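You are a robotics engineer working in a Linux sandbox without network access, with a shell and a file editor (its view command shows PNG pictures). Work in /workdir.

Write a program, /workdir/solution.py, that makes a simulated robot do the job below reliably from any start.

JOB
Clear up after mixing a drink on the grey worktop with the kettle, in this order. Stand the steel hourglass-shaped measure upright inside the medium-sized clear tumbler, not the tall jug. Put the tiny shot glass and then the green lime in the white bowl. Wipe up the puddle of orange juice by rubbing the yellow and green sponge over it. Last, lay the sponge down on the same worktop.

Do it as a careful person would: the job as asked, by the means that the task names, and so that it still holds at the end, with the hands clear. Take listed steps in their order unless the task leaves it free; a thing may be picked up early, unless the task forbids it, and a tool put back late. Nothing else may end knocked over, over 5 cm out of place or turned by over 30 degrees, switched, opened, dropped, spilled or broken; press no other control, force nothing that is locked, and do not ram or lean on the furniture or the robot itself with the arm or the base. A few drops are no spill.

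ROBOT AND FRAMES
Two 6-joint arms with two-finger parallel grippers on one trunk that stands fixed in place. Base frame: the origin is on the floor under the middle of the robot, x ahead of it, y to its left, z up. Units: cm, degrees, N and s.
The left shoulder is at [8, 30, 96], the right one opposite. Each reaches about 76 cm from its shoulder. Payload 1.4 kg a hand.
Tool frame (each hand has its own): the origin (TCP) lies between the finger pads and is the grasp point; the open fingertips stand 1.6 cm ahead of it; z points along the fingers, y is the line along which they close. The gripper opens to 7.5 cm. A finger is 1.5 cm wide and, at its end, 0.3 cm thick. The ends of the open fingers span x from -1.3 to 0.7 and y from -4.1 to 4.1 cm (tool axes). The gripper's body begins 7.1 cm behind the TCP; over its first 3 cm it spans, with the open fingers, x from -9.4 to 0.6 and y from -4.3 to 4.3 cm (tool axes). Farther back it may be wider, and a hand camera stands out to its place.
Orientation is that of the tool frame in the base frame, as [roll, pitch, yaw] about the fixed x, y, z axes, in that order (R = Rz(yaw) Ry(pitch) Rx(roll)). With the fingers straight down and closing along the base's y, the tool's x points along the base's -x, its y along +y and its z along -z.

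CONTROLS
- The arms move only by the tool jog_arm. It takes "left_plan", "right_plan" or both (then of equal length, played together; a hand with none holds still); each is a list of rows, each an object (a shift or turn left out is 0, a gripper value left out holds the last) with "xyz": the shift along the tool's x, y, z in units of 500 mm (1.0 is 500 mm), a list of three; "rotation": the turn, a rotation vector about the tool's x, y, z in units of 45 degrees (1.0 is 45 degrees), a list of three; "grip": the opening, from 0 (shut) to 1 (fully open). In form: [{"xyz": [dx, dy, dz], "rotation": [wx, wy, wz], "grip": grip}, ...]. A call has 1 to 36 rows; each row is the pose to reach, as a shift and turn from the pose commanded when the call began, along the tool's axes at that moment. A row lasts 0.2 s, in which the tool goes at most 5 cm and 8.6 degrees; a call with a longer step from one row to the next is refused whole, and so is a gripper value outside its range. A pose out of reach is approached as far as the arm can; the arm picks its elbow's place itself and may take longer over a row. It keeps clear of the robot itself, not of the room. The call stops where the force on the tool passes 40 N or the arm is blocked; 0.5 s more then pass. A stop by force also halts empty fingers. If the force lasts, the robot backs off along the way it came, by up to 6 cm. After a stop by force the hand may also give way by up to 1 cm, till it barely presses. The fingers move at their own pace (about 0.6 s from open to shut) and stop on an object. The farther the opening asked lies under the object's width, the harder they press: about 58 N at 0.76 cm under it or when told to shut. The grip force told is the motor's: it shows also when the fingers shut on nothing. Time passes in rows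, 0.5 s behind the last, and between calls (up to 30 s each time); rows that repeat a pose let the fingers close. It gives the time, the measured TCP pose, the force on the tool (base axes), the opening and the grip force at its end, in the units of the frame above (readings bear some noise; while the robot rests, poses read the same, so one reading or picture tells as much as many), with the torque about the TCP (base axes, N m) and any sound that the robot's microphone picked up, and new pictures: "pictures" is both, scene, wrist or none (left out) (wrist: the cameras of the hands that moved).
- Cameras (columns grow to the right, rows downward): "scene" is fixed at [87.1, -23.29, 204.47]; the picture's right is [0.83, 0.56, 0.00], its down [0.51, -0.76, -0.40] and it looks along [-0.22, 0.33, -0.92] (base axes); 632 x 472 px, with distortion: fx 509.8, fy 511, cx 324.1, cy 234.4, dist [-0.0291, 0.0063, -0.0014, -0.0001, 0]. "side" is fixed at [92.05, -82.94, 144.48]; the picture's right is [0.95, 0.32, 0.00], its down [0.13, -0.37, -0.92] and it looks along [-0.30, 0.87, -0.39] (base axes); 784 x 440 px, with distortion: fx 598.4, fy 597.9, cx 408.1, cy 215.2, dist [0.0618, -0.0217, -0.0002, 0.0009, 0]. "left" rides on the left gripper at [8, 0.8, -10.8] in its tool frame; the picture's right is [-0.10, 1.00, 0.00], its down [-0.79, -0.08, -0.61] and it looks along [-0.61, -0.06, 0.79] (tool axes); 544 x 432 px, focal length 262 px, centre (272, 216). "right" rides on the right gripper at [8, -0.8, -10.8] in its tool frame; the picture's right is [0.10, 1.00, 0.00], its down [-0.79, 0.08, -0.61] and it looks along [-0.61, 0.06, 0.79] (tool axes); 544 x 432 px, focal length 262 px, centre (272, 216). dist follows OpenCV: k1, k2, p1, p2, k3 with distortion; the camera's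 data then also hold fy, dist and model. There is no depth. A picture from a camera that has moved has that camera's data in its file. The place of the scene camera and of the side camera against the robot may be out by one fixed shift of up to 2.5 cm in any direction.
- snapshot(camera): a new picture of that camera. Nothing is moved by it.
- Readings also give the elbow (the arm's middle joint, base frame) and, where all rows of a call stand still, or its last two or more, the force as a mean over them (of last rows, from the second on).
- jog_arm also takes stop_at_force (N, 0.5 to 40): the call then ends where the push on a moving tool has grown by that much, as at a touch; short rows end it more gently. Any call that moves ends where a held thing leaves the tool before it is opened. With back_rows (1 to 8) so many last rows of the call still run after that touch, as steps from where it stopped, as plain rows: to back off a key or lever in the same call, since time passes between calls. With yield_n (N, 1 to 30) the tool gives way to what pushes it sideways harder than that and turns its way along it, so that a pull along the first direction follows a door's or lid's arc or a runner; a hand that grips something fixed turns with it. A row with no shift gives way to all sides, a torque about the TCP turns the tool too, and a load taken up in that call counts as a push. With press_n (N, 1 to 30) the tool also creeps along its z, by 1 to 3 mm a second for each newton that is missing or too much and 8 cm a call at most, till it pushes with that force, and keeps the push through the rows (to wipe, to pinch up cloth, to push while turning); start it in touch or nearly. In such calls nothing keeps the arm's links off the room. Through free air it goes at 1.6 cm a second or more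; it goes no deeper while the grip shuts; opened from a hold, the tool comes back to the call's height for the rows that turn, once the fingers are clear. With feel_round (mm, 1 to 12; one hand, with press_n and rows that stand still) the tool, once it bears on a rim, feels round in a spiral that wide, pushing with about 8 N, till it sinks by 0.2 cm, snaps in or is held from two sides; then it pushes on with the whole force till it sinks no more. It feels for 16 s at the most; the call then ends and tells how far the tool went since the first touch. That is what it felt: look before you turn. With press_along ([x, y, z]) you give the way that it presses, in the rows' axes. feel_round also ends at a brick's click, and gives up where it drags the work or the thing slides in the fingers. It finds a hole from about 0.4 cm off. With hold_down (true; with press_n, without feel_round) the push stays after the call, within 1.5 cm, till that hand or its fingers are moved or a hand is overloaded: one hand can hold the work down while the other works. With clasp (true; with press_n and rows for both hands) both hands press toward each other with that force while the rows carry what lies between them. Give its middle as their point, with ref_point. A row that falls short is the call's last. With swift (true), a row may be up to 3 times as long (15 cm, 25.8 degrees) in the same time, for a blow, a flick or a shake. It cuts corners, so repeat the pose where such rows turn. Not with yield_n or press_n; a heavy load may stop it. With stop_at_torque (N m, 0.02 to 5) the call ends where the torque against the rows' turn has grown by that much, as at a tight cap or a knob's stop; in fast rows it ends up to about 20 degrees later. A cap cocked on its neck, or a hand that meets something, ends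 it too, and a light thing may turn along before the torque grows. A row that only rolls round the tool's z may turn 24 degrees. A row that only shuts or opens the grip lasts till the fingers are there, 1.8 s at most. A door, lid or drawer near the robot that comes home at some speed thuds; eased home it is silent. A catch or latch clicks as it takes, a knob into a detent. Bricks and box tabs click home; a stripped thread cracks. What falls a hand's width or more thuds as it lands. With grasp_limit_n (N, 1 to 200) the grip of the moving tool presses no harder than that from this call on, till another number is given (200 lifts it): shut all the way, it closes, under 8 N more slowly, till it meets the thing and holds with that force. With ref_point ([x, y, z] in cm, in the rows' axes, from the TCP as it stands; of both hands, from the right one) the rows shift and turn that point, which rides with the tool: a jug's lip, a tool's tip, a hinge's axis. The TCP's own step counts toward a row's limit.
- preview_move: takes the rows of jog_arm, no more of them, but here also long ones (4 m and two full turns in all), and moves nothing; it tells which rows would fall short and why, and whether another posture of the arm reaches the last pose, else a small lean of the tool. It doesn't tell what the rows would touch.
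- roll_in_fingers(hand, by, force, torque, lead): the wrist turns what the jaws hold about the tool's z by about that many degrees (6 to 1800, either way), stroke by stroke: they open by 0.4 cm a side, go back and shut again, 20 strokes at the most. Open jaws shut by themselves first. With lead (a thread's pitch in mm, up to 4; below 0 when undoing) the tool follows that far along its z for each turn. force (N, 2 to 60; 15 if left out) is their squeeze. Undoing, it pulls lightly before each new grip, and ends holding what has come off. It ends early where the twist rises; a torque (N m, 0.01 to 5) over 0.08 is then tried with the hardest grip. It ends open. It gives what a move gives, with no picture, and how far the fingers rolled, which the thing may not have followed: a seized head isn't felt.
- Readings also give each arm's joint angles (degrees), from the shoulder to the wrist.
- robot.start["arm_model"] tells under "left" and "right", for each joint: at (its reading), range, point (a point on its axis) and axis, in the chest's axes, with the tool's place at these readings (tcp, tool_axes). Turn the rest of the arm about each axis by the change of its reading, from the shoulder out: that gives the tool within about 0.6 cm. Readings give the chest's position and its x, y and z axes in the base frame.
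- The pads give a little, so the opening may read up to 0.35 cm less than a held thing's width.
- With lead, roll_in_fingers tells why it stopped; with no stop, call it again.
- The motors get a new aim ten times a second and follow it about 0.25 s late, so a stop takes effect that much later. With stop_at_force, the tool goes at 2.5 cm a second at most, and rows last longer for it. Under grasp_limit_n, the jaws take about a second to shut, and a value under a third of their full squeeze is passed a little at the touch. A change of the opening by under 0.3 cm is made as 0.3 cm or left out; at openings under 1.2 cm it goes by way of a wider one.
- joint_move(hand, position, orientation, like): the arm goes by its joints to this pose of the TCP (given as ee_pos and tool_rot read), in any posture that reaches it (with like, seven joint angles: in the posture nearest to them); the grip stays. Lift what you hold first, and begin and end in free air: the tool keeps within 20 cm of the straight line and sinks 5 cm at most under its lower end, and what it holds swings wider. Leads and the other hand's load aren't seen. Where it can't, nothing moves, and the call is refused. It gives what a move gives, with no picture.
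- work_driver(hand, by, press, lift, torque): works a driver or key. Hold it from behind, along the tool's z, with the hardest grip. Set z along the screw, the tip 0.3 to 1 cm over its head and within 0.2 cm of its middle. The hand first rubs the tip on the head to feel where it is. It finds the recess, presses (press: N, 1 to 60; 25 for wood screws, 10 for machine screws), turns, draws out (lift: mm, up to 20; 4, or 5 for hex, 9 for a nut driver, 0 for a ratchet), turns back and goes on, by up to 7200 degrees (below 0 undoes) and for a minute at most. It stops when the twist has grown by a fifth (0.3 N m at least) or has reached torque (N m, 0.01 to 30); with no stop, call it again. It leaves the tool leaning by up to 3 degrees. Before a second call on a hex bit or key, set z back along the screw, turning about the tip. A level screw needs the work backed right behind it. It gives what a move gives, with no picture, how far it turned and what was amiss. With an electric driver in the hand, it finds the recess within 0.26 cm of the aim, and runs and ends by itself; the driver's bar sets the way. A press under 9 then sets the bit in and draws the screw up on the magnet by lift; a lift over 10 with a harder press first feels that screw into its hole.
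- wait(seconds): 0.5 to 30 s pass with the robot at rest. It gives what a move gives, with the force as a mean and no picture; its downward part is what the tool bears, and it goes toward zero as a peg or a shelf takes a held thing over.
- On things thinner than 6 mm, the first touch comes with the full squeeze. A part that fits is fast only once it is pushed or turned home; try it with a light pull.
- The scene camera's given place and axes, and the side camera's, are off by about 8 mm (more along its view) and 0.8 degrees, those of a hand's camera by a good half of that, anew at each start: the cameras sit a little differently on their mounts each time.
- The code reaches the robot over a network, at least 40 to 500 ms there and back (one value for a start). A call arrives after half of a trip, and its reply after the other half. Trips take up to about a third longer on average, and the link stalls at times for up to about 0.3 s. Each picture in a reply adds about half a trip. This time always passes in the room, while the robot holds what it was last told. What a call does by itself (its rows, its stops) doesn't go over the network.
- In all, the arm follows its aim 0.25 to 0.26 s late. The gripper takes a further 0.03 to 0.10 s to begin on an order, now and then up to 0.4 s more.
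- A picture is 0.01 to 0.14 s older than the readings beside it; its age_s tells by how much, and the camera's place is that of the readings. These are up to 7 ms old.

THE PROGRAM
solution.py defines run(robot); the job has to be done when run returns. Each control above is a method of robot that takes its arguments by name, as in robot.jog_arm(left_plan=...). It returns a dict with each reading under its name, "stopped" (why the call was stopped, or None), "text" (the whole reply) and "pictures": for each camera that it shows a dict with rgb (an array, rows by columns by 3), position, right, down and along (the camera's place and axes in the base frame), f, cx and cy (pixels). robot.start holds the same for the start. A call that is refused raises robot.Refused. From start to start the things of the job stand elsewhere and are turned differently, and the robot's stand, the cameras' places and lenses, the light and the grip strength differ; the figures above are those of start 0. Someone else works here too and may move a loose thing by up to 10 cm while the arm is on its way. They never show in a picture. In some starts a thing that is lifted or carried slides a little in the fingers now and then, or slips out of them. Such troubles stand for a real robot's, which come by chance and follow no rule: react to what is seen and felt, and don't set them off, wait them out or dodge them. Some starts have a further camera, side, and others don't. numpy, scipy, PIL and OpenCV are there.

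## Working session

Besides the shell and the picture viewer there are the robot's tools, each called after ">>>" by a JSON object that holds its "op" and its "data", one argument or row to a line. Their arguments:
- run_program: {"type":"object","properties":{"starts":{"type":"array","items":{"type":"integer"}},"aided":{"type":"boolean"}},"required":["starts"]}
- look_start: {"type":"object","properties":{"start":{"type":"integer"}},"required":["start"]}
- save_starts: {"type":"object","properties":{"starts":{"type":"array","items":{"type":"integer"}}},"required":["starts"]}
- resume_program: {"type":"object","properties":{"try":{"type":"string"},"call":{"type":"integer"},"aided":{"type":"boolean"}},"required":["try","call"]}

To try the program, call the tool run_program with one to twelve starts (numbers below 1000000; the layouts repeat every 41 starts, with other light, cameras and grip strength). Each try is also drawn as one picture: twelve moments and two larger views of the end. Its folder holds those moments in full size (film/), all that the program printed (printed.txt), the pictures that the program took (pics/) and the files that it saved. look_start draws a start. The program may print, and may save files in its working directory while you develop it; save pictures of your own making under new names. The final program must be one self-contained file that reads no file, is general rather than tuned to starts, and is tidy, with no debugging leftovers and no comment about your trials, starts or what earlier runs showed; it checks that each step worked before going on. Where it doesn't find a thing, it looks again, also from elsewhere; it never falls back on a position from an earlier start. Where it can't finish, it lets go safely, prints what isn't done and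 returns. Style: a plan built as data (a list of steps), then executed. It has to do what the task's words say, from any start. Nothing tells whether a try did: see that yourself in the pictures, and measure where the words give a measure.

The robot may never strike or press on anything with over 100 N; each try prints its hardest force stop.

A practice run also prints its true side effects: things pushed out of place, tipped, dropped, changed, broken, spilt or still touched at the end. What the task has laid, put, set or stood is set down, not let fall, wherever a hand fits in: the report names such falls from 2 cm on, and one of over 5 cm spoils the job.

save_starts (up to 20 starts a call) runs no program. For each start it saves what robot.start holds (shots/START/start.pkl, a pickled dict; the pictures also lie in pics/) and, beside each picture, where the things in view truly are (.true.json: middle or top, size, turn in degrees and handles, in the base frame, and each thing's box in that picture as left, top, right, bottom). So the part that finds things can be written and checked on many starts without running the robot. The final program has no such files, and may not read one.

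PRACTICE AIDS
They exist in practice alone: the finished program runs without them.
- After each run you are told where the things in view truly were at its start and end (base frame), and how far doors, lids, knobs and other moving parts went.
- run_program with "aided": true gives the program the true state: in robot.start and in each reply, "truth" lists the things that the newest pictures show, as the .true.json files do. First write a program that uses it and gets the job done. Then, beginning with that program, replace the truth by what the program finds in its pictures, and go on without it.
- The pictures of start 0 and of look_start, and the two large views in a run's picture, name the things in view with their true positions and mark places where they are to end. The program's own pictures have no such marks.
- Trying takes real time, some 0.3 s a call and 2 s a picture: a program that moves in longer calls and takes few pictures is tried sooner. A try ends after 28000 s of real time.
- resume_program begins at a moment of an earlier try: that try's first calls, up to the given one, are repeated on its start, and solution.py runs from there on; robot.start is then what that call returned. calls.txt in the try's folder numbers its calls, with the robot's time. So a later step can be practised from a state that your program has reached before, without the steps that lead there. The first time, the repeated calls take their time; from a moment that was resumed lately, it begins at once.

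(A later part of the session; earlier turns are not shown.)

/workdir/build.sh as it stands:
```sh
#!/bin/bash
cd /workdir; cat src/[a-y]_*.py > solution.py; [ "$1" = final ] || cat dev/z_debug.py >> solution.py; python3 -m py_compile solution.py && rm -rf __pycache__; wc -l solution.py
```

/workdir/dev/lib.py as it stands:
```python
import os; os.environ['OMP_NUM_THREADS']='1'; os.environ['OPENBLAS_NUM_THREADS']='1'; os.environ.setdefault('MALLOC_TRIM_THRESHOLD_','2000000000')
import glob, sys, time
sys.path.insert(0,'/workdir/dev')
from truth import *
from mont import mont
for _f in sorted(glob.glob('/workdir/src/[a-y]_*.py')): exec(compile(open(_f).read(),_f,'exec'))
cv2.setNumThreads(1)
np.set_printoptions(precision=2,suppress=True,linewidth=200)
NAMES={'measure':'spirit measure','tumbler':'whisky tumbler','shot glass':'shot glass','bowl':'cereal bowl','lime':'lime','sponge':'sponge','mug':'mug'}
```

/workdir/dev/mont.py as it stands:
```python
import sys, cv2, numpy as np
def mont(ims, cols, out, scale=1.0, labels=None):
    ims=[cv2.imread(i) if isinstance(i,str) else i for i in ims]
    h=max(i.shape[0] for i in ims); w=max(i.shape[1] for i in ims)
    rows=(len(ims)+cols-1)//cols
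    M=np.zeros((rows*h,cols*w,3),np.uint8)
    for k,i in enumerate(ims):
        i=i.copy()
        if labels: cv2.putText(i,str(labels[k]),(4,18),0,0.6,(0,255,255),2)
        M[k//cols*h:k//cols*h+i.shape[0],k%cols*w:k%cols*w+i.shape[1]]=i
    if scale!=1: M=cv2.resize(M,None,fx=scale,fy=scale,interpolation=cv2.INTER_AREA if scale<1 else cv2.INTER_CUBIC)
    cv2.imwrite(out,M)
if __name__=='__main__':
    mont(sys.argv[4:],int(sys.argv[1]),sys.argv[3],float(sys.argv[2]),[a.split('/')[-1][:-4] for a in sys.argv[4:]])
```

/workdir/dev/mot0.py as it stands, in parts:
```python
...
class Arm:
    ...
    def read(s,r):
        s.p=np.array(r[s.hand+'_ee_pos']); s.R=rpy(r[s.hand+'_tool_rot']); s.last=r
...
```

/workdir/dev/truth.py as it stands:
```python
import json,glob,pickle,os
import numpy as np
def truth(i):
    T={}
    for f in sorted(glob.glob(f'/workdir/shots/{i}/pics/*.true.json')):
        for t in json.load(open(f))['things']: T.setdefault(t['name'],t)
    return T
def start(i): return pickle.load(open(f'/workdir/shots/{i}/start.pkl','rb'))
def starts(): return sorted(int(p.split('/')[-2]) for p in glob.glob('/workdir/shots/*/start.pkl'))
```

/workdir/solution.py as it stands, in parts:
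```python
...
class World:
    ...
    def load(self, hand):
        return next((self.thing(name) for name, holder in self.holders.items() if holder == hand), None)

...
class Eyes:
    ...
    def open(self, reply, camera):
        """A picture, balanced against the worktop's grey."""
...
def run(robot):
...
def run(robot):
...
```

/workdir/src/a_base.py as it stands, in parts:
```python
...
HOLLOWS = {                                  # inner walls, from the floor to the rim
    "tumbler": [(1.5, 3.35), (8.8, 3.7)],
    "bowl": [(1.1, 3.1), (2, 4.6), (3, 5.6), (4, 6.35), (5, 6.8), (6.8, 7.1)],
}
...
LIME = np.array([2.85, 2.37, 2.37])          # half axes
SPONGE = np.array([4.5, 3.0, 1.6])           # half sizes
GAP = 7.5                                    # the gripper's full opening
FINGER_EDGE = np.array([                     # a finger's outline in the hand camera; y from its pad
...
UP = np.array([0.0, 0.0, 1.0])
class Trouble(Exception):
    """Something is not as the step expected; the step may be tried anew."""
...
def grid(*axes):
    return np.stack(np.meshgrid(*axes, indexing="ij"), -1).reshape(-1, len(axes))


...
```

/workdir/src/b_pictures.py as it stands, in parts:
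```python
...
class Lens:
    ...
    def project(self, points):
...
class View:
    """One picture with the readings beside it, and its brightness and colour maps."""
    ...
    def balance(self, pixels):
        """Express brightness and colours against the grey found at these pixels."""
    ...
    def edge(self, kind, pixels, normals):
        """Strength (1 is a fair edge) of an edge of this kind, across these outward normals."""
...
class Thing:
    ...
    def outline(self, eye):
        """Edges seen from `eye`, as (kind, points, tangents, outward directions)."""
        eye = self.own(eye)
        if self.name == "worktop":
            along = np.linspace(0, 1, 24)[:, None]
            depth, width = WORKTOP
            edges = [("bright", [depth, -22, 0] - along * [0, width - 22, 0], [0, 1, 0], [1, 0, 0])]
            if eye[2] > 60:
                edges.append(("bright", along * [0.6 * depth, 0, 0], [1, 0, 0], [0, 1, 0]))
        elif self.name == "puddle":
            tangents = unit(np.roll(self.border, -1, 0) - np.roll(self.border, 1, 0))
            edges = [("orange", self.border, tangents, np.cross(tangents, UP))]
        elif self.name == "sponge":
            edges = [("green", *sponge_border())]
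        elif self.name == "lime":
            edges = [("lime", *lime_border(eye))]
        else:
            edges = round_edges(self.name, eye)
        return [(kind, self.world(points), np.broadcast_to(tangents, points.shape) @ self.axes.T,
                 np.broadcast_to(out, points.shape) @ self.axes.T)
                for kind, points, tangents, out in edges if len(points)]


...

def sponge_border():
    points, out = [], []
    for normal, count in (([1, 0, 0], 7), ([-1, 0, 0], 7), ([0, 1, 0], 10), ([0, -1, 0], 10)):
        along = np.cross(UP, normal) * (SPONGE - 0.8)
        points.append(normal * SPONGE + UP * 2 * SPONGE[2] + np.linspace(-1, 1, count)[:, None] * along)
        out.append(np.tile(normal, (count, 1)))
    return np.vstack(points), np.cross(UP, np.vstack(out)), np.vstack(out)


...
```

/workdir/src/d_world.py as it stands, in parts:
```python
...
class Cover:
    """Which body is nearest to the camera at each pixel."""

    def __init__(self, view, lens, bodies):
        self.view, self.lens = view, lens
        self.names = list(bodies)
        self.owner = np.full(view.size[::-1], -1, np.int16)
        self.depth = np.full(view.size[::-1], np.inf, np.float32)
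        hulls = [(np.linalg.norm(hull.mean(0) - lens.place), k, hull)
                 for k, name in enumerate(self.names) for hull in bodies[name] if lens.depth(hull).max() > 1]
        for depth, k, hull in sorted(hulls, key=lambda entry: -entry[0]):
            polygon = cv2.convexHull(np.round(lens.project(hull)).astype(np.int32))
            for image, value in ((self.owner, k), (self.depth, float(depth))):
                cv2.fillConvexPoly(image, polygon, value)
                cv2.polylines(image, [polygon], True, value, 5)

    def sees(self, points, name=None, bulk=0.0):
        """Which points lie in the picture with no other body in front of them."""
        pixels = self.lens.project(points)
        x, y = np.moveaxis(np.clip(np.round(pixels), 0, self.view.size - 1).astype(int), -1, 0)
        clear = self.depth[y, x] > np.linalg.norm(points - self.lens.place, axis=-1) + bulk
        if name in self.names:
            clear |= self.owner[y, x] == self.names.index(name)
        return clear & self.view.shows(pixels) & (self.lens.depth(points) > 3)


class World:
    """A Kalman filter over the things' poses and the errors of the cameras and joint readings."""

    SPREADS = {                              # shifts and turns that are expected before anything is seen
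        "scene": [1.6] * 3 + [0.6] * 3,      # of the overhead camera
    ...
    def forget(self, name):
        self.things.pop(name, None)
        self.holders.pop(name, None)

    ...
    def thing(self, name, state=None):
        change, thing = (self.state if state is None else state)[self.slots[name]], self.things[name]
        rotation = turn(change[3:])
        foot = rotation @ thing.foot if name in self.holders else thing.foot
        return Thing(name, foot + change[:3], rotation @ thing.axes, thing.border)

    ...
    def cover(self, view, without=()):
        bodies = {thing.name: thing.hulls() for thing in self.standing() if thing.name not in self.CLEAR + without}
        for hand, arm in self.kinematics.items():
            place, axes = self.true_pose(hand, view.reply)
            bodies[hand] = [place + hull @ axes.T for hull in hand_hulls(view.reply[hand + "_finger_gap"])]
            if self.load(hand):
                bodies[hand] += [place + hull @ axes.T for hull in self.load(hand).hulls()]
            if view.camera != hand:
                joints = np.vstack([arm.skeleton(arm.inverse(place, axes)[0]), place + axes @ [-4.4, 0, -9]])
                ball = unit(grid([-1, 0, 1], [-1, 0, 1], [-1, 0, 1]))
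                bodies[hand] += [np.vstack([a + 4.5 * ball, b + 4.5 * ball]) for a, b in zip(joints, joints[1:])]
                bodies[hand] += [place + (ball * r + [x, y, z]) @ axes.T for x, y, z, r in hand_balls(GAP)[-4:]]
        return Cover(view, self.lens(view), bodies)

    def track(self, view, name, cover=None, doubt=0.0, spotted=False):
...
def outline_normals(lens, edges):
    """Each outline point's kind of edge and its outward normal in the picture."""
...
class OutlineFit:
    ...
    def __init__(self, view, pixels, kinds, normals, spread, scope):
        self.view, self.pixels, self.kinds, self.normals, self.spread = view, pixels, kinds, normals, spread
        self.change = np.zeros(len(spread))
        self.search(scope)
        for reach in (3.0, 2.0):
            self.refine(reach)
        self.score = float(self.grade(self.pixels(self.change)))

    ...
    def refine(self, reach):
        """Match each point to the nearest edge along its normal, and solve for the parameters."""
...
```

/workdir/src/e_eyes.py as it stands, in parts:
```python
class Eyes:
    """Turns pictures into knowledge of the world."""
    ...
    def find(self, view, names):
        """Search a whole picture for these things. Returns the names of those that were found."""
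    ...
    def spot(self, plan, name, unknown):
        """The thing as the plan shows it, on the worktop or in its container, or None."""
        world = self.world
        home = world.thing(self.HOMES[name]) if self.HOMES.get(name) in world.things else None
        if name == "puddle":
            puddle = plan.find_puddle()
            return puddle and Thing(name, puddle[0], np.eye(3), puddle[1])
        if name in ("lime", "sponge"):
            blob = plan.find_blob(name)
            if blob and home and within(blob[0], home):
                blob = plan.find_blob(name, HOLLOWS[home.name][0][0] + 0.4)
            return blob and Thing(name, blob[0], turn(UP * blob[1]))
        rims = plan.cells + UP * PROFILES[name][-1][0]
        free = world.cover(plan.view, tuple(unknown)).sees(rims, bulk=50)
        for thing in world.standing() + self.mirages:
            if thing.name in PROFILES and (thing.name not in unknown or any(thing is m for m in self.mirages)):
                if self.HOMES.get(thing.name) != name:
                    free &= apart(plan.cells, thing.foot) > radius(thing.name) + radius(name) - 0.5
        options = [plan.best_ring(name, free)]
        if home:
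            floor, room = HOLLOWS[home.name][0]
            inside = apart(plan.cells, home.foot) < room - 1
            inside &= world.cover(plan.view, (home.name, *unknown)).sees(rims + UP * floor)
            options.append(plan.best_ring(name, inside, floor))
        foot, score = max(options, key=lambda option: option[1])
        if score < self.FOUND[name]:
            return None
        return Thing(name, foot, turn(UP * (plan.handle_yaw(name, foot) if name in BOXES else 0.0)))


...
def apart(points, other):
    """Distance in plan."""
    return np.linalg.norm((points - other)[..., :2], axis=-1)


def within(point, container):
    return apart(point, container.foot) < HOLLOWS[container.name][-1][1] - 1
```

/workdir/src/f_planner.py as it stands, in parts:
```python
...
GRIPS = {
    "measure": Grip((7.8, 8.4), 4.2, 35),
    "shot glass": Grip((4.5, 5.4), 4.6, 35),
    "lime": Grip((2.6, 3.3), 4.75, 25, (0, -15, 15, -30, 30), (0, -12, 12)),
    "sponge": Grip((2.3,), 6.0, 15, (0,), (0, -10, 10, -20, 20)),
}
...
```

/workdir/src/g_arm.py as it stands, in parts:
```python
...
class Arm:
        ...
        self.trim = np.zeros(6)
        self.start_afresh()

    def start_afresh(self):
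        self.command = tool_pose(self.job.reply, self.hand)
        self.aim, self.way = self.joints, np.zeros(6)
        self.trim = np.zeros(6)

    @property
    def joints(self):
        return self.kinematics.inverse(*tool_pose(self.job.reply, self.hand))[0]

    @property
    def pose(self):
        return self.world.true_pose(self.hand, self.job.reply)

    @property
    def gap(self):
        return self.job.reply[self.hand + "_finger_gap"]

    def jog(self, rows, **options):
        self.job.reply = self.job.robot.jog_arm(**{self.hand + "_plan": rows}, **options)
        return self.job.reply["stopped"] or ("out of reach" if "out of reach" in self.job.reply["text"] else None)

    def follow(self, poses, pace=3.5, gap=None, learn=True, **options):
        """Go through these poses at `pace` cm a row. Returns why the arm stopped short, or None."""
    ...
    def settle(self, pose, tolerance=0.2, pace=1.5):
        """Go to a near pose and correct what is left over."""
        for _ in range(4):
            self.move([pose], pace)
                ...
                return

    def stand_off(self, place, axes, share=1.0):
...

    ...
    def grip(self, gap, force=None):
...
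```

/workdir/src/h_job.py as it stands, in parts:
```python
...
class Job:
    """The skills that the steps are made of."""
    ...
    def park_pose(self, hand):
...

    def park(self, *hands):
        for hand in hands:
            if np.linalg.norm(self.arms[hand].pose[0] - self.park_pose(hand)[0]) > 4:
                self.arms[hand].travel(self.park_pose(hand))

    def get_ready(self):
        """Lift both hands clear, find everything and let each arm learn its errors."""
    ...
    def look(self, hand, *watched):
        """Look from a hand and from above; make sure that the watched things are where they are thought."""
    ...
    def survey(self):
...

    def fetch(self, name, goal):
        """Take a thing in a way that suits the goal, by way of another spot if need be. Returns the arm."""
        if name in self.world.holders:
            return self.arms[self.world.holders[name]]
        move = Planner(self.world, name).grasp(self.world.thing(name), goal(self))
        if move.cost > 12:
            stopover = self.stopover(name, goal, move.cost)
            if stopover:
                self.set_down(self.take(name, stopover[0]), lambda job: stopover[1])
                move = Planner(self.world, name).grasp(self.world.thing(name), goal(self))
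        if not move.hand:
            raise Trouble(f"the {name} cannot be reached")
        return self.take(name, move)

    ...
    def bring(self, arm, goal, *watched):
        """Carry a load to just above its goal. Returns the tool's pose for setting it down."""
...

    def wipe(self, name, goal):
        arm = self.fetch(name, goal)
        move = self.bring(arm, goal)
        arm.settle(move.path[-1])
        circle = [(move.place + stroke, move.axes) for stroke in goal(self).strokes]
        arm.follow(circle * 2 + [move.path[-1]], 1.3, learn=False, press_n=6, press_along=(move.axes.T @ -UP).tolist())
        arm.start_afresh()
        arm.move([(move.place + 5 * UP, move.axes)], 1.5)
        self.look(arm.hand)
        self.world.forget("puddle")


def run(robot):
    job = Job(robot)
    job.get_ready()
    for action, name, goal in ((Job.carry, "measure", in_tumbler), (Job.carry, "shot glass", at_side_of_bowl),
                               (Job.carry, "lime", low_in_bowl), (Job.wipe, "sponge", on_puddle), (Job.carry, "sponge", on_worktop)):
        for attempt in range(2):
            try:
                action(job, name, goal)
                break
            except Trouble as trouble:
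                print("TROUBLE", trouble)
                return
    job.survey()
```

View /workdir/v/m.png

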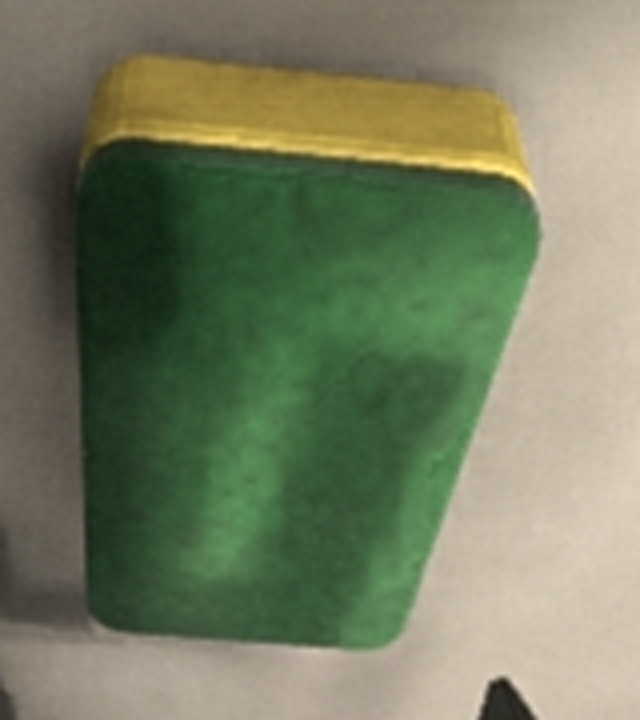

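```bash
cd /workdir && python3 - <<'E'
import re
p='src/b_pictures.py'; s=open(p).read()
s=s.replace('''edges = [("green", *sponge_border())]''','''edges = [("green", *sponge_border(eye))]''')
s=s.replace('''def sponge_border():
    points, out = [], []
    for normal, count in (([1, 0, 0], 7), ([-1, 0, 0], 7), ([0, 1, 0], 10), ([0, -1, 0], 10)):
        along = np.cross(UP, normal) * (SPONGE - 0.8)
        points.append(normal * SPONGE + UP * 2 * SPONGE[2] + np.linspace(-1, 1, count)[:, None] * along)
''','''def sponge_border(eye):
    """The border of the green pad: its lower edge on the sides that face the eye."""
    points, out = [], []
    for normal, count in (([1, 0, 0], 7), ([-1, 0, 0], 7), ([0, 1, 0], 10), ([0, -1, 0], 10)):
        along, middle = np.cross(UP, normal) * (SPONGE - 0.8), normal * SPONGE
        height = 2 * SPONGE[2] - (SPONGE_PAD if (eye - middle) @ normal > 0 else 0.1)
        points.append(middle + UP * height + np.linspace(-1, 1, count)[:, None] * along)
''')
open(p,'w').write(s)
p='src/a_base.py'; s=open(p).read()
s=s.replace('''GAP = 7.5  ''','''SPONGE_PAD = 0.65                            # thickness of its green side
GAP = 7.5  ''')
open(p,'w').write(s)
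E
cat > dev/replay.py <<'E'
"""replay.py RUN : feed the recorded replies to the current code (vision changes only); writes /tmp/rp/log.txt, ov/"""
import os,sys,pickle,glob,shutil
os.environ['OMP_NUM_THREADS']='1'; os.environ['OPENBLAS_NUM_THREADS']='1'
run_dir=os.path.abspath(sys.argv[1])
shutil.rmtree('/tmp/rp',ignore_errors=True); os.makedirs('/tmp/rp'); os.chdir('/tmp/rp')
exec(open(sys.argv[2] if len(sys.argv)>2 else '/workdir/solution.py').read())
start,rec=pickle.load(open(run_dir+'/rec.pkl','rb'))
class End(BaseException): pass
class Fake:
    Refused=RuntimeError
    def __init__(s): s.start=start; s.k=0
    def kind(s,k):
        plan=k.get('left_plan') or k.get('right_plan') or [{}]
        return 'pic' if k.get('pictures') else 'grip' if 'xyz' not in plan[0] else 'move'
    def jog_arm(s,**k):
        kind=s.kind(k)
        if s.k>=len(rec): raise End
        if kind=='move':
            if s.kind(rec[s.k][1])=='move': s.k+=1
        else:
            while s.k<len(rec) and s.kind(rec[s.k][1])!=kind: s.k+=1
            if s.k>=len(rec): raise End
            s.k+=1
        r=dict(rec[s.k-1][2]); r['pictures']={c:dict(p,rgb=cv2.imdecode(p['rgb'],1)) for c,p in (r.get('pictures') or {}).items()} if kind=='pic' else {}
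        return r
try: run(Fake())
except End: pass
E
./build.sh; export MALLOC_TRIM_THRESHOLD_=2000000000 MALLOC_MMAP_THRESHOLD_=2000000000; time python3 dev/replay.py runs/006_start12; grep -o '#[0-9]* [a-z]* \|spo[0-9-]*' /tmp/rp/log.txt | tr '\n' ' '; echo; grep -o '#[0-9]* [a-z]* \|spo[0-9-]*' runs/006_start12/log.txt | tr '\n' ' '; cat runs/006_start12/printed.txt | head
```

```text
1554 solution.py
#1 scene  spo spo #2 left  spo63 #3 left  spo69 #4 right  spo56 #5 right  #6 left  #7 scene  spo74 #8 left  #9 scene  spo74 #10 left  #11 scene  spo74 #12 left  #13 scene  spo74 #14 left  #15 scene  spo74 #16 left  #17 scene  spo74 #18 left  #19 scene  spo74 #20 right  #21 scene  spo73 #22 right  #23 scene  spo73 #24 right  #25 scene  spo74 #26 right  #27 scene  #28 right  #29 scene  #30 right  #31 scene  #32 right  #33 scene  #34 right  #35 scene  spo74 #36 right  #37 scene  spo74 #38 right  #39 scene  spo74 #40 right  #41 scene  #42 right  #43 scene  #44 right  #45 scene  #46 right  #47 scene  spo spo #48 right  spo49 #49 scene  #50 scene  
#1 scene  spo spo #2 left  spo43 #3 left  spo54 #4 right  spo52 #5 right  #6 left  #7 scene  spo74 #8 left  #9 scene  spo74 #10 left  #11 scene  spo74 #12 left  #13 scene  spo74 #14 left  #15 scene  spo74 #16 left  #17 scene  spo74 #18 left  #19 scene  spo74 #20 right  #21 scene  spo72 #22 right  #23 scene  spo72 #24 right  #25 scene  spo73 #26 right  #27 scene  #28 right  #29 scene  #30 right  #31 scene  #32 right  #33 scene  #34 right  #35 scene  spo74 #36 right  #37 scene  spo74 #38 right  #39 scene  spo74 #40 right  #41 scene  #42 right  #43 scene  #44 right  #45 scene  #46 right  #47 scene  spo spo #48 right  spo33 #49 scene  #50 scene  spo TROUBLE the sponge is not where it was
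real	0m35.793s
user	0m35.163s
sys	0m0.572s
```

```bash
cd /workdir && python3 - <<'E'
import cv2,numpy as np
a=cv2.imread('/tmp/rp/ov/048_right.jpg')[20:200,220:380]
f=cv2.imread('runs/006_start12/film/11_222s.png'); print(f.shape)
a=cv2.resize(a,None,fx=3,fy=3,interpolation=cv2.INTER_CUBIC)
f=cv2.resize(f,None,fx=540/f.shape[0],fy=540/f.shape[0])
cv2.imwrite('v/m.png',np.hstack([a,f]))
E
grep -n '#48' /tmp/rp/log.txt
```

```text
(400, 640, 3)
131:  #48 right pud71 bow75 spo49  J[-2.5 2.2 -0.2 8.8 -2.7 -2.7] P[0.4 0.2 0.1 -0.4 0.2 -0.0]
```

View /workdir/v/m.png

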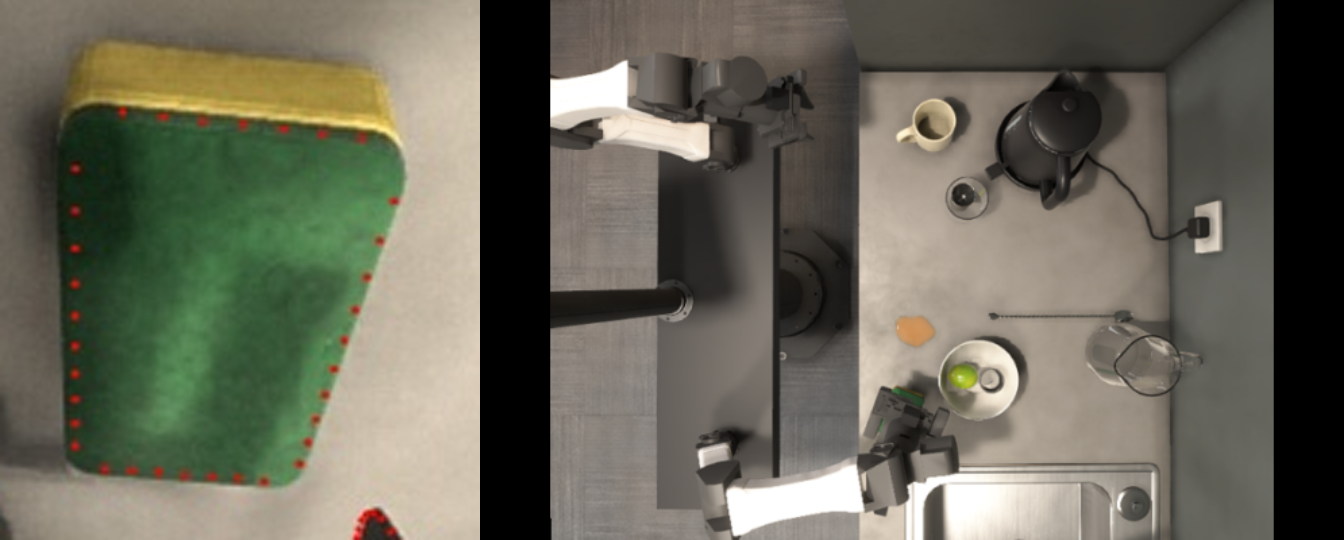

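```bash
cd /workdir/dev && python3 - <<'E'
from lib import *
import pickle
s,rec=pickle.load(open('/workdir/runs/006_start12/rec.pkl','rb'))
r=[x[2] for x in rec if 'right' in (x[2].get('pictures') or {})][-1]
for p in r['pictures'].values(): p['rgb']=cv2.imdecode(p['rgb'],1)
v=View(r,'right'); v.balance(grid(np.arange(60,220,5),np.arange(100,170,5)))
rgb=r['pictures']['right']['rgb']
for x in range(234,256,2): print(x,rgb[90,x],np.round([v.maps[k][90,x] for k in ('light','green')],2))
for x in range(340,360,2): print(x,rgb[90,x],np.round([v.maps[k][90,x] for k in ('light','green')],2))
cv2.imwrite('/workdir/v/m.png',np.uint8(255*v.maps['green']))
E
```

```text
234 [57 52 45] [-0.69  0.  ]
236 [58 55 47] [-0.65  0.01]
238 [50 51 43] [-0.74  0.14]
240 [19 30 17] [-1.42  0.71]
242 [17 33 18] [-1.41  0.99]
244 [21 37 23] [-1.26  0.96]
246 [19 35 20] [-1.33  0.99]
248 [21 40 23] [-1.23  1.  ]
250 [18 35 20] [-1.35  1.  ]
252 [19 36 22] [-1.3  1. ]
254 [20 39 22] [-1.27  1.  ]
340 [ 90 145  91] [-0.01  0.92]
342 [ 91 140  88] [-0.03  0.83]
344 [ 87 137  86] [-0.06  0.87]
346 [ 92 143  91] [-0.01  0.85]
348 [ 94 149  93] [0.02 0.88]
350 [107 154 101] [0.09 0.72]
352 [183 193 163] [0.49 0.2 ]
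354 [195 184 163] [0.5 0. ]
356 [193 181 161] [0.48 0.  ]
358 [198 187 165] [0.51 0.  ]
```

```bash
cd /workdir/dev && python3 - <<'E'
from lib import *
out=[]
for i in starts()[:16]:
    r=start(i); W=World(r); E=Eyes(W); v=E.open(r,'scene'); f=E.find(v,['sponge'])
    if not f: continue
    lens=W.lens(v); th=W.thing('sponge'); edges=th.outline(lens.place); kinds,n=outline_normals(lens,edges)
    P=edges[0][1]; O=edges[0][3]
    offs=np.arange(-0.8,0.81,0.02)
    S=np.array([v.edge('green',lens.project(P+o*O),n) for o in offs])
    b=offs[S.argmax(0)]
    m=[np.median(b[:7]),np.median(b[7:14]),np.median(b[14:24]),np.median(b[24:])]
    out.append([m[0]+m[1],m[2]+m[3]]); print(i,np.round(m,2))
print(np.median(out,0))
E
```

```text
0 [0.16 0.16 0.14 0.14]
1 [0.12 0.12 0.03 0.03]
2 [ 0.   -0.02  0.1   0.07]
3 [-0.5   0.8   0.06 -0.66]
4 [0.18 0.16 0.09 0.08]
5 [0.06 0.06 0.05 0.04]
6 [0.18 0.2  0.09 0.08]
7 [0.12 0.12 0.1  0.08]
8 [0.12 0.14 0.05 0.03]
9 [0.08 0.04 0.11 0.09]
10 [0.16 0.22 0.18 0.17]
11 [0.14 0.12 0.1  0.1 ]
12 [-0.72 -0.8  -0.69 -0.53]
13 [0.12 0.14 0.15 0.16]
14 [0.1  0.12 0.22 0.25]
15 [0.14 0.14 0.06 0.07]
[0.26 0.17]
```

```bash
cd /workdir && python3 - <<'E'
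p='src/a_base.py'; s=open(p).read()
s=s.replace("SPONGE = np.array([4.5, 3.0, 1.6])  ","SPONGE = np.array([4.6, 3.1, 1.6])  ")
open(p,'w').write(s)

p='src/d_world.py'; s=open(p).read()
s=s.replace('''    def __init__(self, view, lens, bodies):
        self.view, self.lens = view, lens
''','''    def __init__(self, view, lens, bodies, bowl=None):
        self.view, self.lens, self.bowl = view, lens, bowl
''')
s=s.replace('''            clear |= self.owner[y, x] == self.names.index(name)
        return''','''            clear |= self.owner[y, x] == self.names.index(name)
        if self.bowl and name != "bowl":
            rim, (height, width) = self.bowl.foot, HOLLOWS["bowl"][-1]
            sight = self.lens.place - points
            crossing = points + sight * np.maximum(rim[2] + height - points[..., 2:], 0) / np.maximum(sight[..., 2:], 0.1)
            inside = (clear | (self.owner[y, x] == self.names.index("bowl"))) & (apart(crossing, rim) < width - 0.3)
            clear = np.where(apart(points, rim) < width, inside, clear)
        return''')
s=s.replace('''        return Cover(view, self.lens(view), bodies)
''','''        return Cover(view, self.lens(view), bodies, self.thing("bowl") if "bowl" in bodies else None)
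''')
s=s.replace('''        for reach in (3.0, 2.0):
            self.refine(reach)''','''        for reach in (4.5, 3.0, 2.0)[kinds[0] not in ("green", "lime"):]:
            self.refine(reach)''')
open(p,'w').write(s)

p='src/e_eyes.py'; s=open(p).read()
s=s.replace('''            inside &= world.cover(plan.view, (home.name, *unknown)).sees(rims + UP * floor)
''','''            inside &= world.cover(plan.view, tuple(unknown)).sees(rims + UP * floor)
''')
open(p,'w').write(s)

p='src/h_job.py'; s=open(p).read()
i=s.index("    def wipe(self, name, goal):")
s=s[:i]+'''    def wipe(self, name, goal):
        arm = self.fetch(name, goal)
        move = self.bring(arm, goal)
        arm.settle(move.path[-1])
        circle = [(move.place + stroke, move.axes) for stroke in goal(self).strokes]
        arm.move(circle * 2 + [move.path[-1]], 1.3, learn=False, press_n=6, press_along=(move.axes.T @ -UP).tolist())
        arm.start_afresh()
        arm.move([(move.place + 3 * UP, move.axes)], 1.5)
        self.look(arm.hand)
        self.world.forget("puddle")

    def recover(self):
        """Get the hands clear after a trouble, and find out how things stand."""
        for hand, arm in self.arms.items():
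            load = self.world.load(hand)
            if load and arm.gap < 0.6 * GRIPS[load.name].width:
                self.world.forget(load.name)
            if not self.world.load(hand) and not self.parked(hand):
                place, axes = arm.pose
                if arm.gripping:
                    arm.grip(min(arm.gap + 1.0, GAP))
                arm.follow([arm.stand_off(place, axes, share) for share in (0.3, 0.6, 1.0)], 1.5)
        self.survey()

    def perform(self, step):
        """Do a step and check it, with fresh tries after troubles. Returns whether it is done."""
        for attempt in range(5):
            try:
                if attempt:
                    self.recover()
                    if step.done(self, step.thing):
                        return True
                step.action(self, step.thing, step.goal)
                self.survey()
                if step.done(self, step.thing):
                    return True
            except Trouble as trouble:
                print(f"{step.words}: {trouble}")
        return False


def is_home(job, name):
    world, home = job.world, Eyes.HOMES[name]
    return name in world.things and name not in world.holders and within(world.thing(name).foot, world.thing(home))


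def is_dry(job, name):
    return "puddle" not in job.world.things


def is_down(job, name):
    return name in job.world.things and name not in job.world.holders


@dataclass
class Step:
    words: str
    action: callable
    thing: str
    goal: callable
    done: callable


PLAN = [
    Step("stand the measure in the tumbler", Job.carry, "measure", in_tumbler, is_home),
    Step("put the shot glass in the bowl", Job.carry, "shot glass", at_side_of_bowl, is_home),
    Step("put the lime in the bowl", Job.carry, "lime", low_in_bowl, is_home),
    Step("wipe up the puddle", Job.wipe, "sponge", on_puddle, is_dry),
    Step("lay the sponge on the worktop", Job.carry, "sponge", on_worktop, is_down),
]


def run(robot):
    job = Job(robot)
    job.get_ready()
    for number, step in enumerate(PLAN):
        if not job.perform(step):
            print("Not done:", "; ".join(step.words for step in PLAN[number:]))
            return
'''
s=s.replace('''    def park(self, *hands):
        for hand in hands:
            if np.linalg.norm(self.arms[hand].pose[0] - self.park_pose(hand)[0]) > 4:
''','''    def parked(self, hand):
        return np.linalg.norm(self.arms[hand].pose[0] - self.park_pose(hand)[0]) < 4

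    def park(self, *hands):
        for hand in hands:
            if not self.parked(hand):
''')
s=s.replace('''        if name in self.world.holders:
            return self.arms[self.world.holders[name]]
''','''        if name in self.world.holders:
            return self.arms[self.world.holders[name]]
        if name not in self.world.things:
            raise Trouble(f"the {name} is not to be seen")
''')
open(p,'w').write(s)

p='src/g_arm.py'; s=open(p).read()
s=s.replace('''    def jog(self, rows, **options):''','''    @property
    def gripping(self):
        return self.job.reply[self.hand + "_grasp_force"] > 2

    def jog(self, rows, **options):''')
open(p,'w').write(s)
E
./build.sh
```

```text
1623 solution.py
```

>>> {"op": "run_program", "data": {
  "starts": [12,1,2,3]
}}

```text
start 12: the program ran to its end; ended at 216 s after 96 calls; force stops 5, the hardest at 40 N; side effects: lime is still touched; sponge was laid on the spill, not wiped over it; picture: runs/007_start12/film.png
truly, at the start (base frame, cm): spirit measure middle [46.4, 18.1, 95.4], turned -50.0 degrees; tumbler top [55.7, 19.3, 92.5], turned -94.0 degrees; shot glass middle [62.0, 2.4, 94.0], turned -82.0 degrees; cereal bowl middle [57.9, -14.5, 94.4], turned 79.0 degrees; lime middle [41.3, 8.2, 93.4]; sponge middle [42.8, -21.7, 93.2]; left wet bar worktop top [65.8, 8.1, 91.0], turned -90.0 degrees; mug middle [48.0, 33.0, 95.7], turned -160.0 degrees; whisky tumbler middle [55.7, 19.3, 95.4], turned -94.0 degrees; kettle switch middle [61.3, 25.3, 94.8], turned to 0.0 degrees (shut 0.0, open 14.0); top wet bar drawer middle [59.5, 13.8, 78.7], slid to 0.0 (shut 0.0, open 47.5); kettle base middle [71.0, 30.8, 92.1], turned -90.0 degrees; kettle middle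 [71.0, 27.7, 102.4], turned -90.0 degrees; second wet bar drawer middle [59.5, 13.8, 64.1], slid to 0.0 (shut 0.0, open 47.5)
truly, at the end (base frame, cm): spirit measure middle [55.7, 19.1, 96.9], turned -48.0 degrees; tumbler top [55.7, 19.3, 92.5], turned -94.0 degrees; shot glass middle [59.5, -14.4, 94.8], turned -108.0 degrees; cereal bowl middle [57.9, -14.5, 94.4], turned 79.0 degrees; lime middle [55.4, -13.5, 100.1]; sponge middle [43.3, -21.9, 92.6]; left wet bar worktop top [65.8, 8.1, 91.0], turned -90.0 degrees; bar spoon middle [75.0, -3.0, 91.4], turned 0.0 degrees; mug middle [48.0, 33.0, 95.7], turned -160.0 degrees; water jug middle [87.4, -10.0, 101.5], turned 0.0 degrees; whisky tumbler middle [55.7, 19.3, 95.4], turned -94.0 degrees; kettle switch middle [61.3, 25.3, 94.8], turned to 0.0 degrees (shut 0.0, open 14.0); kettle lid middle [71.1, 30.5, 112.5], turned to -0.0 degrees (shut 0.0, open 82.0); plug middle [89.2, -40.2, 92.6], turned -90.0 degrees; kettle middle [71.0, 27.7, 102.4], turned -90.0 degrees
truly, parts that move: kettle switch turns from 0 (shut) to 14 (open) degrees: 0 at the start, 0 to 0 on the way, 0 at the end; top wet bar drawer slides from 0 (shut) to 475 (open) mm: 0 at the start, 0 to 0 on the way, 0 at the end; second wet bar drawer slides from 0 (shut) to 475 (open) mm: 0 at the start, 0 to 0 on the way, 0 at the end; kettle lid turns from 0 (shut) to 82 (open) degrees: -0 at the start, -0 to -0 on the way, -0 at the end
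put the lime in the bowl: the right arm was stopped: stopped in row 2 (right hand): the force on the tool passed its limit at 40 N (the readings are from after the stop); the commanded pose is now the measured one
put the lime in the bowl: the right arm was stopped: stopped in row 2 (right hand): the force on the tool passed its limit at 40 N (the readings are from after the stop); the commanded pose is now the measured one
put the lime in the bowl: the right arm was stopped: stopped in row 3 (right hand): the force on the tool passed its limit at 40 N (the readings are from after the stop); the commanded pose is now the measured one
put the lime in the bowl: the right arm was stopped: stopped in row 4 (right hand): the force on the tool passed its limit at 40 N (the readings are from after the stop); the commanded pose is now the measured one
put the lime in the bowl: the right arm was stopped: stopped in row 3 (right hand): the force on the tool passed its limit at 40 N (the readings are from after the stop); the commanded pose is now the measured one
Not done: put the lime in the bowl; wipe up the puddle; lay the sponge on the worktop

start 1: the program ran to its end; ended at 17 s after 6 calls; force stops 0; side effects: sponge was laid on the spill, not wiped over it; picture: runs/007_start1/film.png
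truly, at the start (base frame, cm): spirit measure middle [49.5, 41.4, 95.4], turned 78.0 degrees; tumbler top [54.1, 28.0, 92.5], turned -91.0 degrees; shot glass middle [55.7, 19.2, 94.0], turned -24.0 degrees; cereal bowl middle [59.0, 5.0, 94.4], turned 0.0 degrees; lime middle [37.7, 30.1, 93.4]; sponge middle [44.3, -1.8, 92.6]; left wet bar worktop top [65.8, 28.1, 91.0], turned -90.0 degrees; mug middle [48.0, 53.0, 95.7], turned -160.0 degrees; whisky tumbler middle [54.1, 28.0, 95.4], turned -91.0 degrees; kettle switch middle [61.3, 45.3, 94.8], turned to 0.0 degrees (shut 0.0, open 14.0); plug middle [89.2, -20.2, 92.6], turned -90.0 degrees; tap lever middle [89.8, -45.2, 98.2], turned to 0.0 degrees (shut 0.0, open 40.0); top wet bar drawer middle [59.5, 33.8, 78.7], slid to 0.0 (shut 0.0, open 47.5)
truly, at the end (base frame, cm): spirit measure middle [49.5, 41.4, 95.4], turned 78.0 degrees; tumbler top [54.1, 28.0, 92.5], turned -91.0 degrees; shot glass middle [55.7, 19.2, 94.0], turned -24.0 degrees; cereal bowl middle [59.0, 5.0, 94.4], turned 0.0 degrees; lime middle [37.7, 30.1, 93.4]; sponge middle [44.3, -1.8, 92.6]; left wet bar worktop top [65.8, 28.1, 91.0], turned -90.0 degrees; whisky tumbler middle [54.1, 28.0, 95.4], turned -91.0 degrees; kettle switch middle [61.3, 45.3, 94.8], turned to 0.0 degrees (shut 0.0, open 14.0); mug middle [48.0, 53.0, 95.7], turned -160.0 degrees; top wet bar drawer middle [59.5, 33.8, 78.7], slid to 0.0 (shut 0.0, open 47.5); bar spoon middle [75.0, 17.0, 91.4], turned 0.0 degrees; kettle middle [71.0, 47.7, 102.4], turned -90.0 degrees; kettle lid middle [71.1, 50.5, 112.5], turned to -0.0 degrees (shut 0.0, open 82.0)
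truly, parts that move: kettle switch turns from 0 (shut) to 14 (open) degrees: 0 at the start, 0 to 0 on the way, 0 at the end; tap lever turns from 0 (shut) to 40 (open) degrees: 0 at the start, 0 to 0 on the way, 0 at the end; top wet bar drawer slides from 0 (shut) to 475 (open) mm: 0 at the start, 0 to 0 on the way, 0 at the end; kettle lid turns from 0 (shut) to 82 (open) degrees: -0 at the start, -0 to -0 on the way, -0 at the end
CRASH tion.py", line 1252, in travel
    self.move(route, 2.5 if load else 3.5, gap=gap)
    ~~~~~~~~~^^^^^^^^^^^^^^^^^^^^^^^^^^^^^^^^^^^^^^
  File "solution.py", line 1237, in move
    raise Trouble(f"the {self.hand} arm was stopped: {stopped}")
<run_path>.Trouble: the left arm was stopped: out of reach

start 2: the program ran to its end; ended at 292 s after 122 calls; force stops 0; side effects: sponge was laid on the spill, not wiped over it; picture: runs/007_start2/film.png
truly, at the start (base frame, cm): spirit measure middle [43.9, 14.8, 95.4], turned 17.0 degrees; tumbler top [54.2, 14.9, 92.5], turned -2.0 degrees; shot glass middle [63.2, 7.2, 94.0], turned -153.0 degrees; cereal bowl middle [59.0, -15.0, 94.4], turned 0.0 degrees; lime middle [51.9, 5.6, 93.4]; sponge middle [40.6, -27.4, 92.6]; left wet bar worktop top [65.8, 8.1, 91.0], turned -90.0 degrees; mug middle [48.0, 33.0, 95.7], turned -160.0 degrees; whisky tumbler middle [54.2, 14.9, 95.4], turned -2.0 degrees; kettle switch middle [61.3, 25.3, 94.8], turned to 0.0 degrees (shut 0.0, open 14.0); top wet bar drawer middle [59.5, 13.8, 78.7], slid to 0.0 (shut 0.0, open 47.5); second wet bar drawer middle [59.5, 13.8, 64.1], slid to 0.0 (shut 0.0, open 47.5); kettle base middle [71.0, 30.8, 92.1], turned -90.0 degrees; kettle middle [71.0, 27.7, 102.4], turned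 -90.0 degrees
truly, at the end (base frame, cm): spirit measure middle [54.4, 14.7, 96.9], turned 15.0 degrees; tumbler top [54.2, 14.9, 92.5], turned -2.0 degrees; shot glass middle [60.1, -14.8, 94.8], turned -167.0 degrees; cereal bowl middle [58.3, -15.4, 94.4], turned -2.0 degrees; lime middle [56.6, -17.3, 94.4]; sponge middle [40.6, -27.4, 92.6]; left wet bar worktop top [65.8, 8.1, 91.0], turned -90.0 degrees; mug middle [48.0, 33.0, 95.7], turned -160.0 degrees; bar spoon middle [75.0, -3.0, 91.4], turned 0.0 degrees; water jug middle [87.4, -10.0, 101.5], turned 0.0 degrees; whisky tumbler middle [54.2, 14.9, 95.4], turned -2.0 degrees; kettle switch middle [61.3, 25.3, 94.8], turned to 0.0 degrees (shut 0.0, open 14.0); plug middle [89.2, -40.2, 92.6], turned -90.0 degrees; kettle lid middle [71.1, 30.5, 112.5], turned to -0.0 degrees (shut 0.0, open 82.0)
truly, parts that move: kettle switch turns from 0 (shut) to 14 (open) degrees: 0 at the start, 0 to 0 on the way, 0 at the end; top wet bar drawer slides from 0 (shut) to 475 (open) mm: 0 at the start, 0 to 0 on the way, 0 at the end; second wet bar drawer slides from 0 (shut) to 475 (open) mm: 0 at the start, 0 to 0 on the way, 0 at the end; kettle lid turns from 0 (shut) to 82 (open) degrees: -0 at the start, -0 to -0 on the way, -0 at the end
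put the shot glass in the bowl: the shot glass has been moved
put the lime in the bowl: the lime is not where it was
put the lime in the bowl: the lime is not where it was
put the lime in the bowl: the lime is not where it was
put the lime in the bowl: the lime is not where it was
Not done: put the lime in the bowl; wipe up the puddle; lay the sponge on the worktop

start 3: the program ran to its end; ended at 159 s after 75 calls; force stops 0; side effects: sponge was laid on the spill, not wiped over it; picture: runs/007_start3/film.png
truly, at the start (base frame, cm): spirit measure middle [44.7, 31.0, 95.4], turned 140.0 degrees; tumbler top [50.6, 22.2, 92.5], turned -172.0 degrees; shot glass middle [58.0, 12.9, 94.0], turned -169.0 degrees; cereal bowl middle [60.0, -4.4, 94.4], turned -11.0 degrees; lime middle [39.1, 13.3, 93.4]; sponge middle [39.5, -19.4, 92.6]; left wet bar worktop top [65.8, 18.1, 91.0], turned -90.0 degrees; mug middle [48.0, 43.0, 95.7], turned -160.0 degrees; whisky tumbler middle [50.6, 22.2, 95.4], turned -172.0 degrees; kettle switch middle [61.3, 35.3, 94.8], turned to 0.0 degrees (shut 0.0, open 14.0)
truly, at the end (base frame, cm): spirit measure middle [50.4, 22.6, 96.9], turned 128.0 degrees; tumbler top [50.6, 22.2, 92.5], turned -172.0 degrees; shot glass middle [58.0, 12.9, 94.0], turned -169.0 degrees; cereal bowl middle [60.0, -4.4, 94.4], turned -11.0 degrees; lime middle [39.1, 13.3, 93.4]; sponge middle [39.5, -19.4, 92.6]; left wet bar worktop top [65.8, 18.1, 91.0], turned -90.0 degrees; whisky tumbler middle [50.6, 22.2, 95.4], turned -172.0 degrees; bar spoon middle [75.0, 7.0, 91.4], turned 0.0 degrees; kettle switch middle [61.3, 35.3, 94.8], turned to 0.0 degrees (shut 0.0, open 14.0); kettle middle [71.0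, 37.7, 102.4], turned -90.0 degrees; water jug middle [87.4, 0.0, 101.5], turned 0.0 degrees; mug middle [48.0, 43.0, 95.7], turned -160.0 degrees; kettle base middle [71.0, 40.8, 92.1], turned -90.0 degrees; kettle lid middle [71.1, 40.5, 112.5], turned to -0.0 degrees (shut 0.0, open 82.0); kettle base cord middle [90.0, 28.8, 94.0]
truly, parts that move: kettle switch turns from 0 (shut) to 14 (open) degrees: 0 at the start, 0 to 0 on the way, 0 at the end; top wet bar drawer slides from 0 (shut) to 475 (open) mm: 0 at the start, 0 to 0 on the way, 0 at the end; kettle lid turns from 0 (shut) to 82 (open) degrees: -0 at the start, -0 to -0 on the way, -0 at the end; second wet bar drawer slides from 0 (shut) to 475 (open) mm: 0 at the start, 0 to 0 on the way, 0 at the end
put the shot glass in the bowl: the shot glass has been moved
put the shot glass in the bowl: the shot glass has been moved
put the shot glass in the bowl: the shot glass has been moved
put the shot glass in the bowl: the shot glass has been moved
put the shot glass in the bowl: the shot glass has been moved
Not done: put the shot glass in the bowl; put the lime in the bowl; wipe up the puddle; lay the sponge on the worktop
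```

```bash
cd /workdir; cut -c1-190 runs/007_start1/log.txt | head -12; echo; grep -n 'take lime' -A22 runs/007_start12/log.txt | cut -c1-170 | head -42
```

```text
  1 t3 l to [27.6 30.0 111.5] L48 err [-0.4 0.6 1.0] mm [-0.3 -0.1 -0.2] F [1.2 1.1 1.9] gap 7.49 
  2 t7 r to [27.6 -30.0 111.5] L48 err [-0.1 1.2 -0.6] mm [0.3 0.1 -0.1] F [0.8 -1.4 2.9] gap 7.49 
  #1 scene FIND ['measure', 'tumbler', 'shot glass', 'bowl', 'lime', 'sponge', 'puddle', 'kettle', 'mug'] -> pud[43.4 13.3 91.0] lim[34.4 29.0 91.0] spo[41.7 -2.8 91.0] bow[56.3 4.2 91.0] ke
  4 t13 l to [37.0 22.0 111.0] L25 err [-0.2 -0.6 -3.6] mm [0.8 -0.1 0.2] F [-2.8 2.3 -3.5] gap 7.49 
  #2 left pud51 spo67 bow60 wor75 mea52 tum77 sho75  J[0.4 -0.1 0.4 2.3 -0.6 0.5] P[-0.0 -0.0 -0.0 0.0 -0.0 0.0]
  6 t17 l to [43.6 11.3 111.0] L21 err [-68.0 92.8 -7.9] mm [-18.6 40.8 -38.8] F [-3.1 2.2 -3.8] gap 7.49 out of reach
!! TROUBLE the left arm was stopped: out of reach
Traceback (most recent call last):
  File "solution.py", line 1617, in run
    try: _run(_Spy(robot))
         ~~~~^^^^^^^^^^^^^
  File "solution.py", line 1552, in run

90:== take lime 
91- 70 t166 r to [38.7 7.9 100.3] L36 err [-4.0 4.1 2.6] mm [-0.2 -0.9 0.4] F [-0.9 -1.8 -1.2] gap 6.93 
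92-  #36 right pud58 bow79 wor67 tum46 sho57 lim62  J[-2.7 2.0 0.1 8.3 -2.4 -2.2] P[0.4 -0.3 0.1 -0.2 -0.2 0.3]
93-  #37 scene pud73 spo75 bow81 wor85 mea89 tum91 sho85 
94- 72 t170 r to [39.2 7.7 97.0] L30 err [-0.2 1.2 -3.8] mm [-0.4 -0.2 0.2] F [-2.4 -5.1 -1.4] gap 6.93 
95- 73 t171 r to [39.2 7.7 97.0] L30 err [-0.3 1.4 -6.8] mm [-0.2 0.3 -0.2] F [-1.3 -0.3 0.0] gap 6.93 
96- 74 t172 r to [39.2 7.7 97.0] L30 err [0.4 -0.6 -4.7] mm [-0.3 0.3 -0.2] F [0.0 2.0 0.5] gap 6.93 
97- 75 t174 r to [39.2 7.7 97.0] L30 err [1.0 -0.3 1.9] mm [0.1 -0.1 -0.3] F [3.7 7.6 3.8] gap 6.93 
98-  #38 right pud64 bow80 wor66 sho69 lim60  J[-2.8 1.8 0.2 8.3 -2.4 -2.5] P[0.1 -0.1 0.1 -0.1 0.1 0.4]
99-  #39 scene pud73 spo75 bow82 wor85 mea88 tum91 sho84 
100- 77 t178 r to [39.8 7.7 93.6] L26 err [-1.3 -0.7 9.6] mm [0.6 -0.7 0.4] F [-2.0 -1.2 0.3] gap 6.93 
101- 78 t179 r to [39.8 7.7 93.6] L25 err [-0.5 -0.0 -2.0] mm [-0.3 0.1 0.3] F [-6.1 -9.1 -3.4] gap 6.93 
102- 79 t181 r to [39.8 7.7 93.6] L25 err [0.2 1.1 -0.2] mm [-0.1 0.0 0.0] F [-3.0 -4.6 -0.3] gap 6.93 
103- 80 grip 25 {'grip': 0.0} gaps 5.05 4.18 0.0 21.9 
104- 81 t185 r to [38.5 7.8 100.0] L33 err [-0.9 -1.5 -5.6] mm [-0.9 1.0 -0.3] F [1.9 1.3 -1.4] gap 4.18 
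105-  #40 right lim61 pud63 bow81 tum71 sho60  J[-3.1 1.8 0.4 8.3 -2.6 -2.7] P[0.2 -0.2 -0.0 0.0 0.2 0.4] held [0.9 -0.0 2.1][-22.7 -0.1 -52.6]
106-  #41 scene pud73 spo75 bow81 wor84 mea89 tum91 sho84 
107-== set_down  
108- 83 t192 r to [51.4 -15.5 102.6] L24 err [1.7 0.9 1.3] mm [0.2 -0.9 0.0] F [-1.5 0.0 -3.4] gap 4.18 
109-  #42 right lim53 bow72  J[-3.0 1.9 0.4 8.3 -2.5 -2.7] P[-0.0 0.0 -0.1 -0.0 0.0 0.0] held [0.9 -0.1 2.1][-22.0 -0.1 -52.9]
110-  #43 scene pud73 wor84 mea88 tum91 bow86 
111- 85 t196 r to [51.4 -15.4 102.6] L30 err [26.2 7.8 14.5] mm [2.5 -7.3 -0.0] F [-10.7 -4.3 -10.2] gap 4.18 
112- 86 t197 r to [51.4 -15.4 102.6] L28 err [36.1 11.7 -14.9] mm [1.6 -5.6 0.4] F [9.7 3.0 2.3] gap 4.18 stopped in row 2 (right hand): the force on the tool passed its 
```

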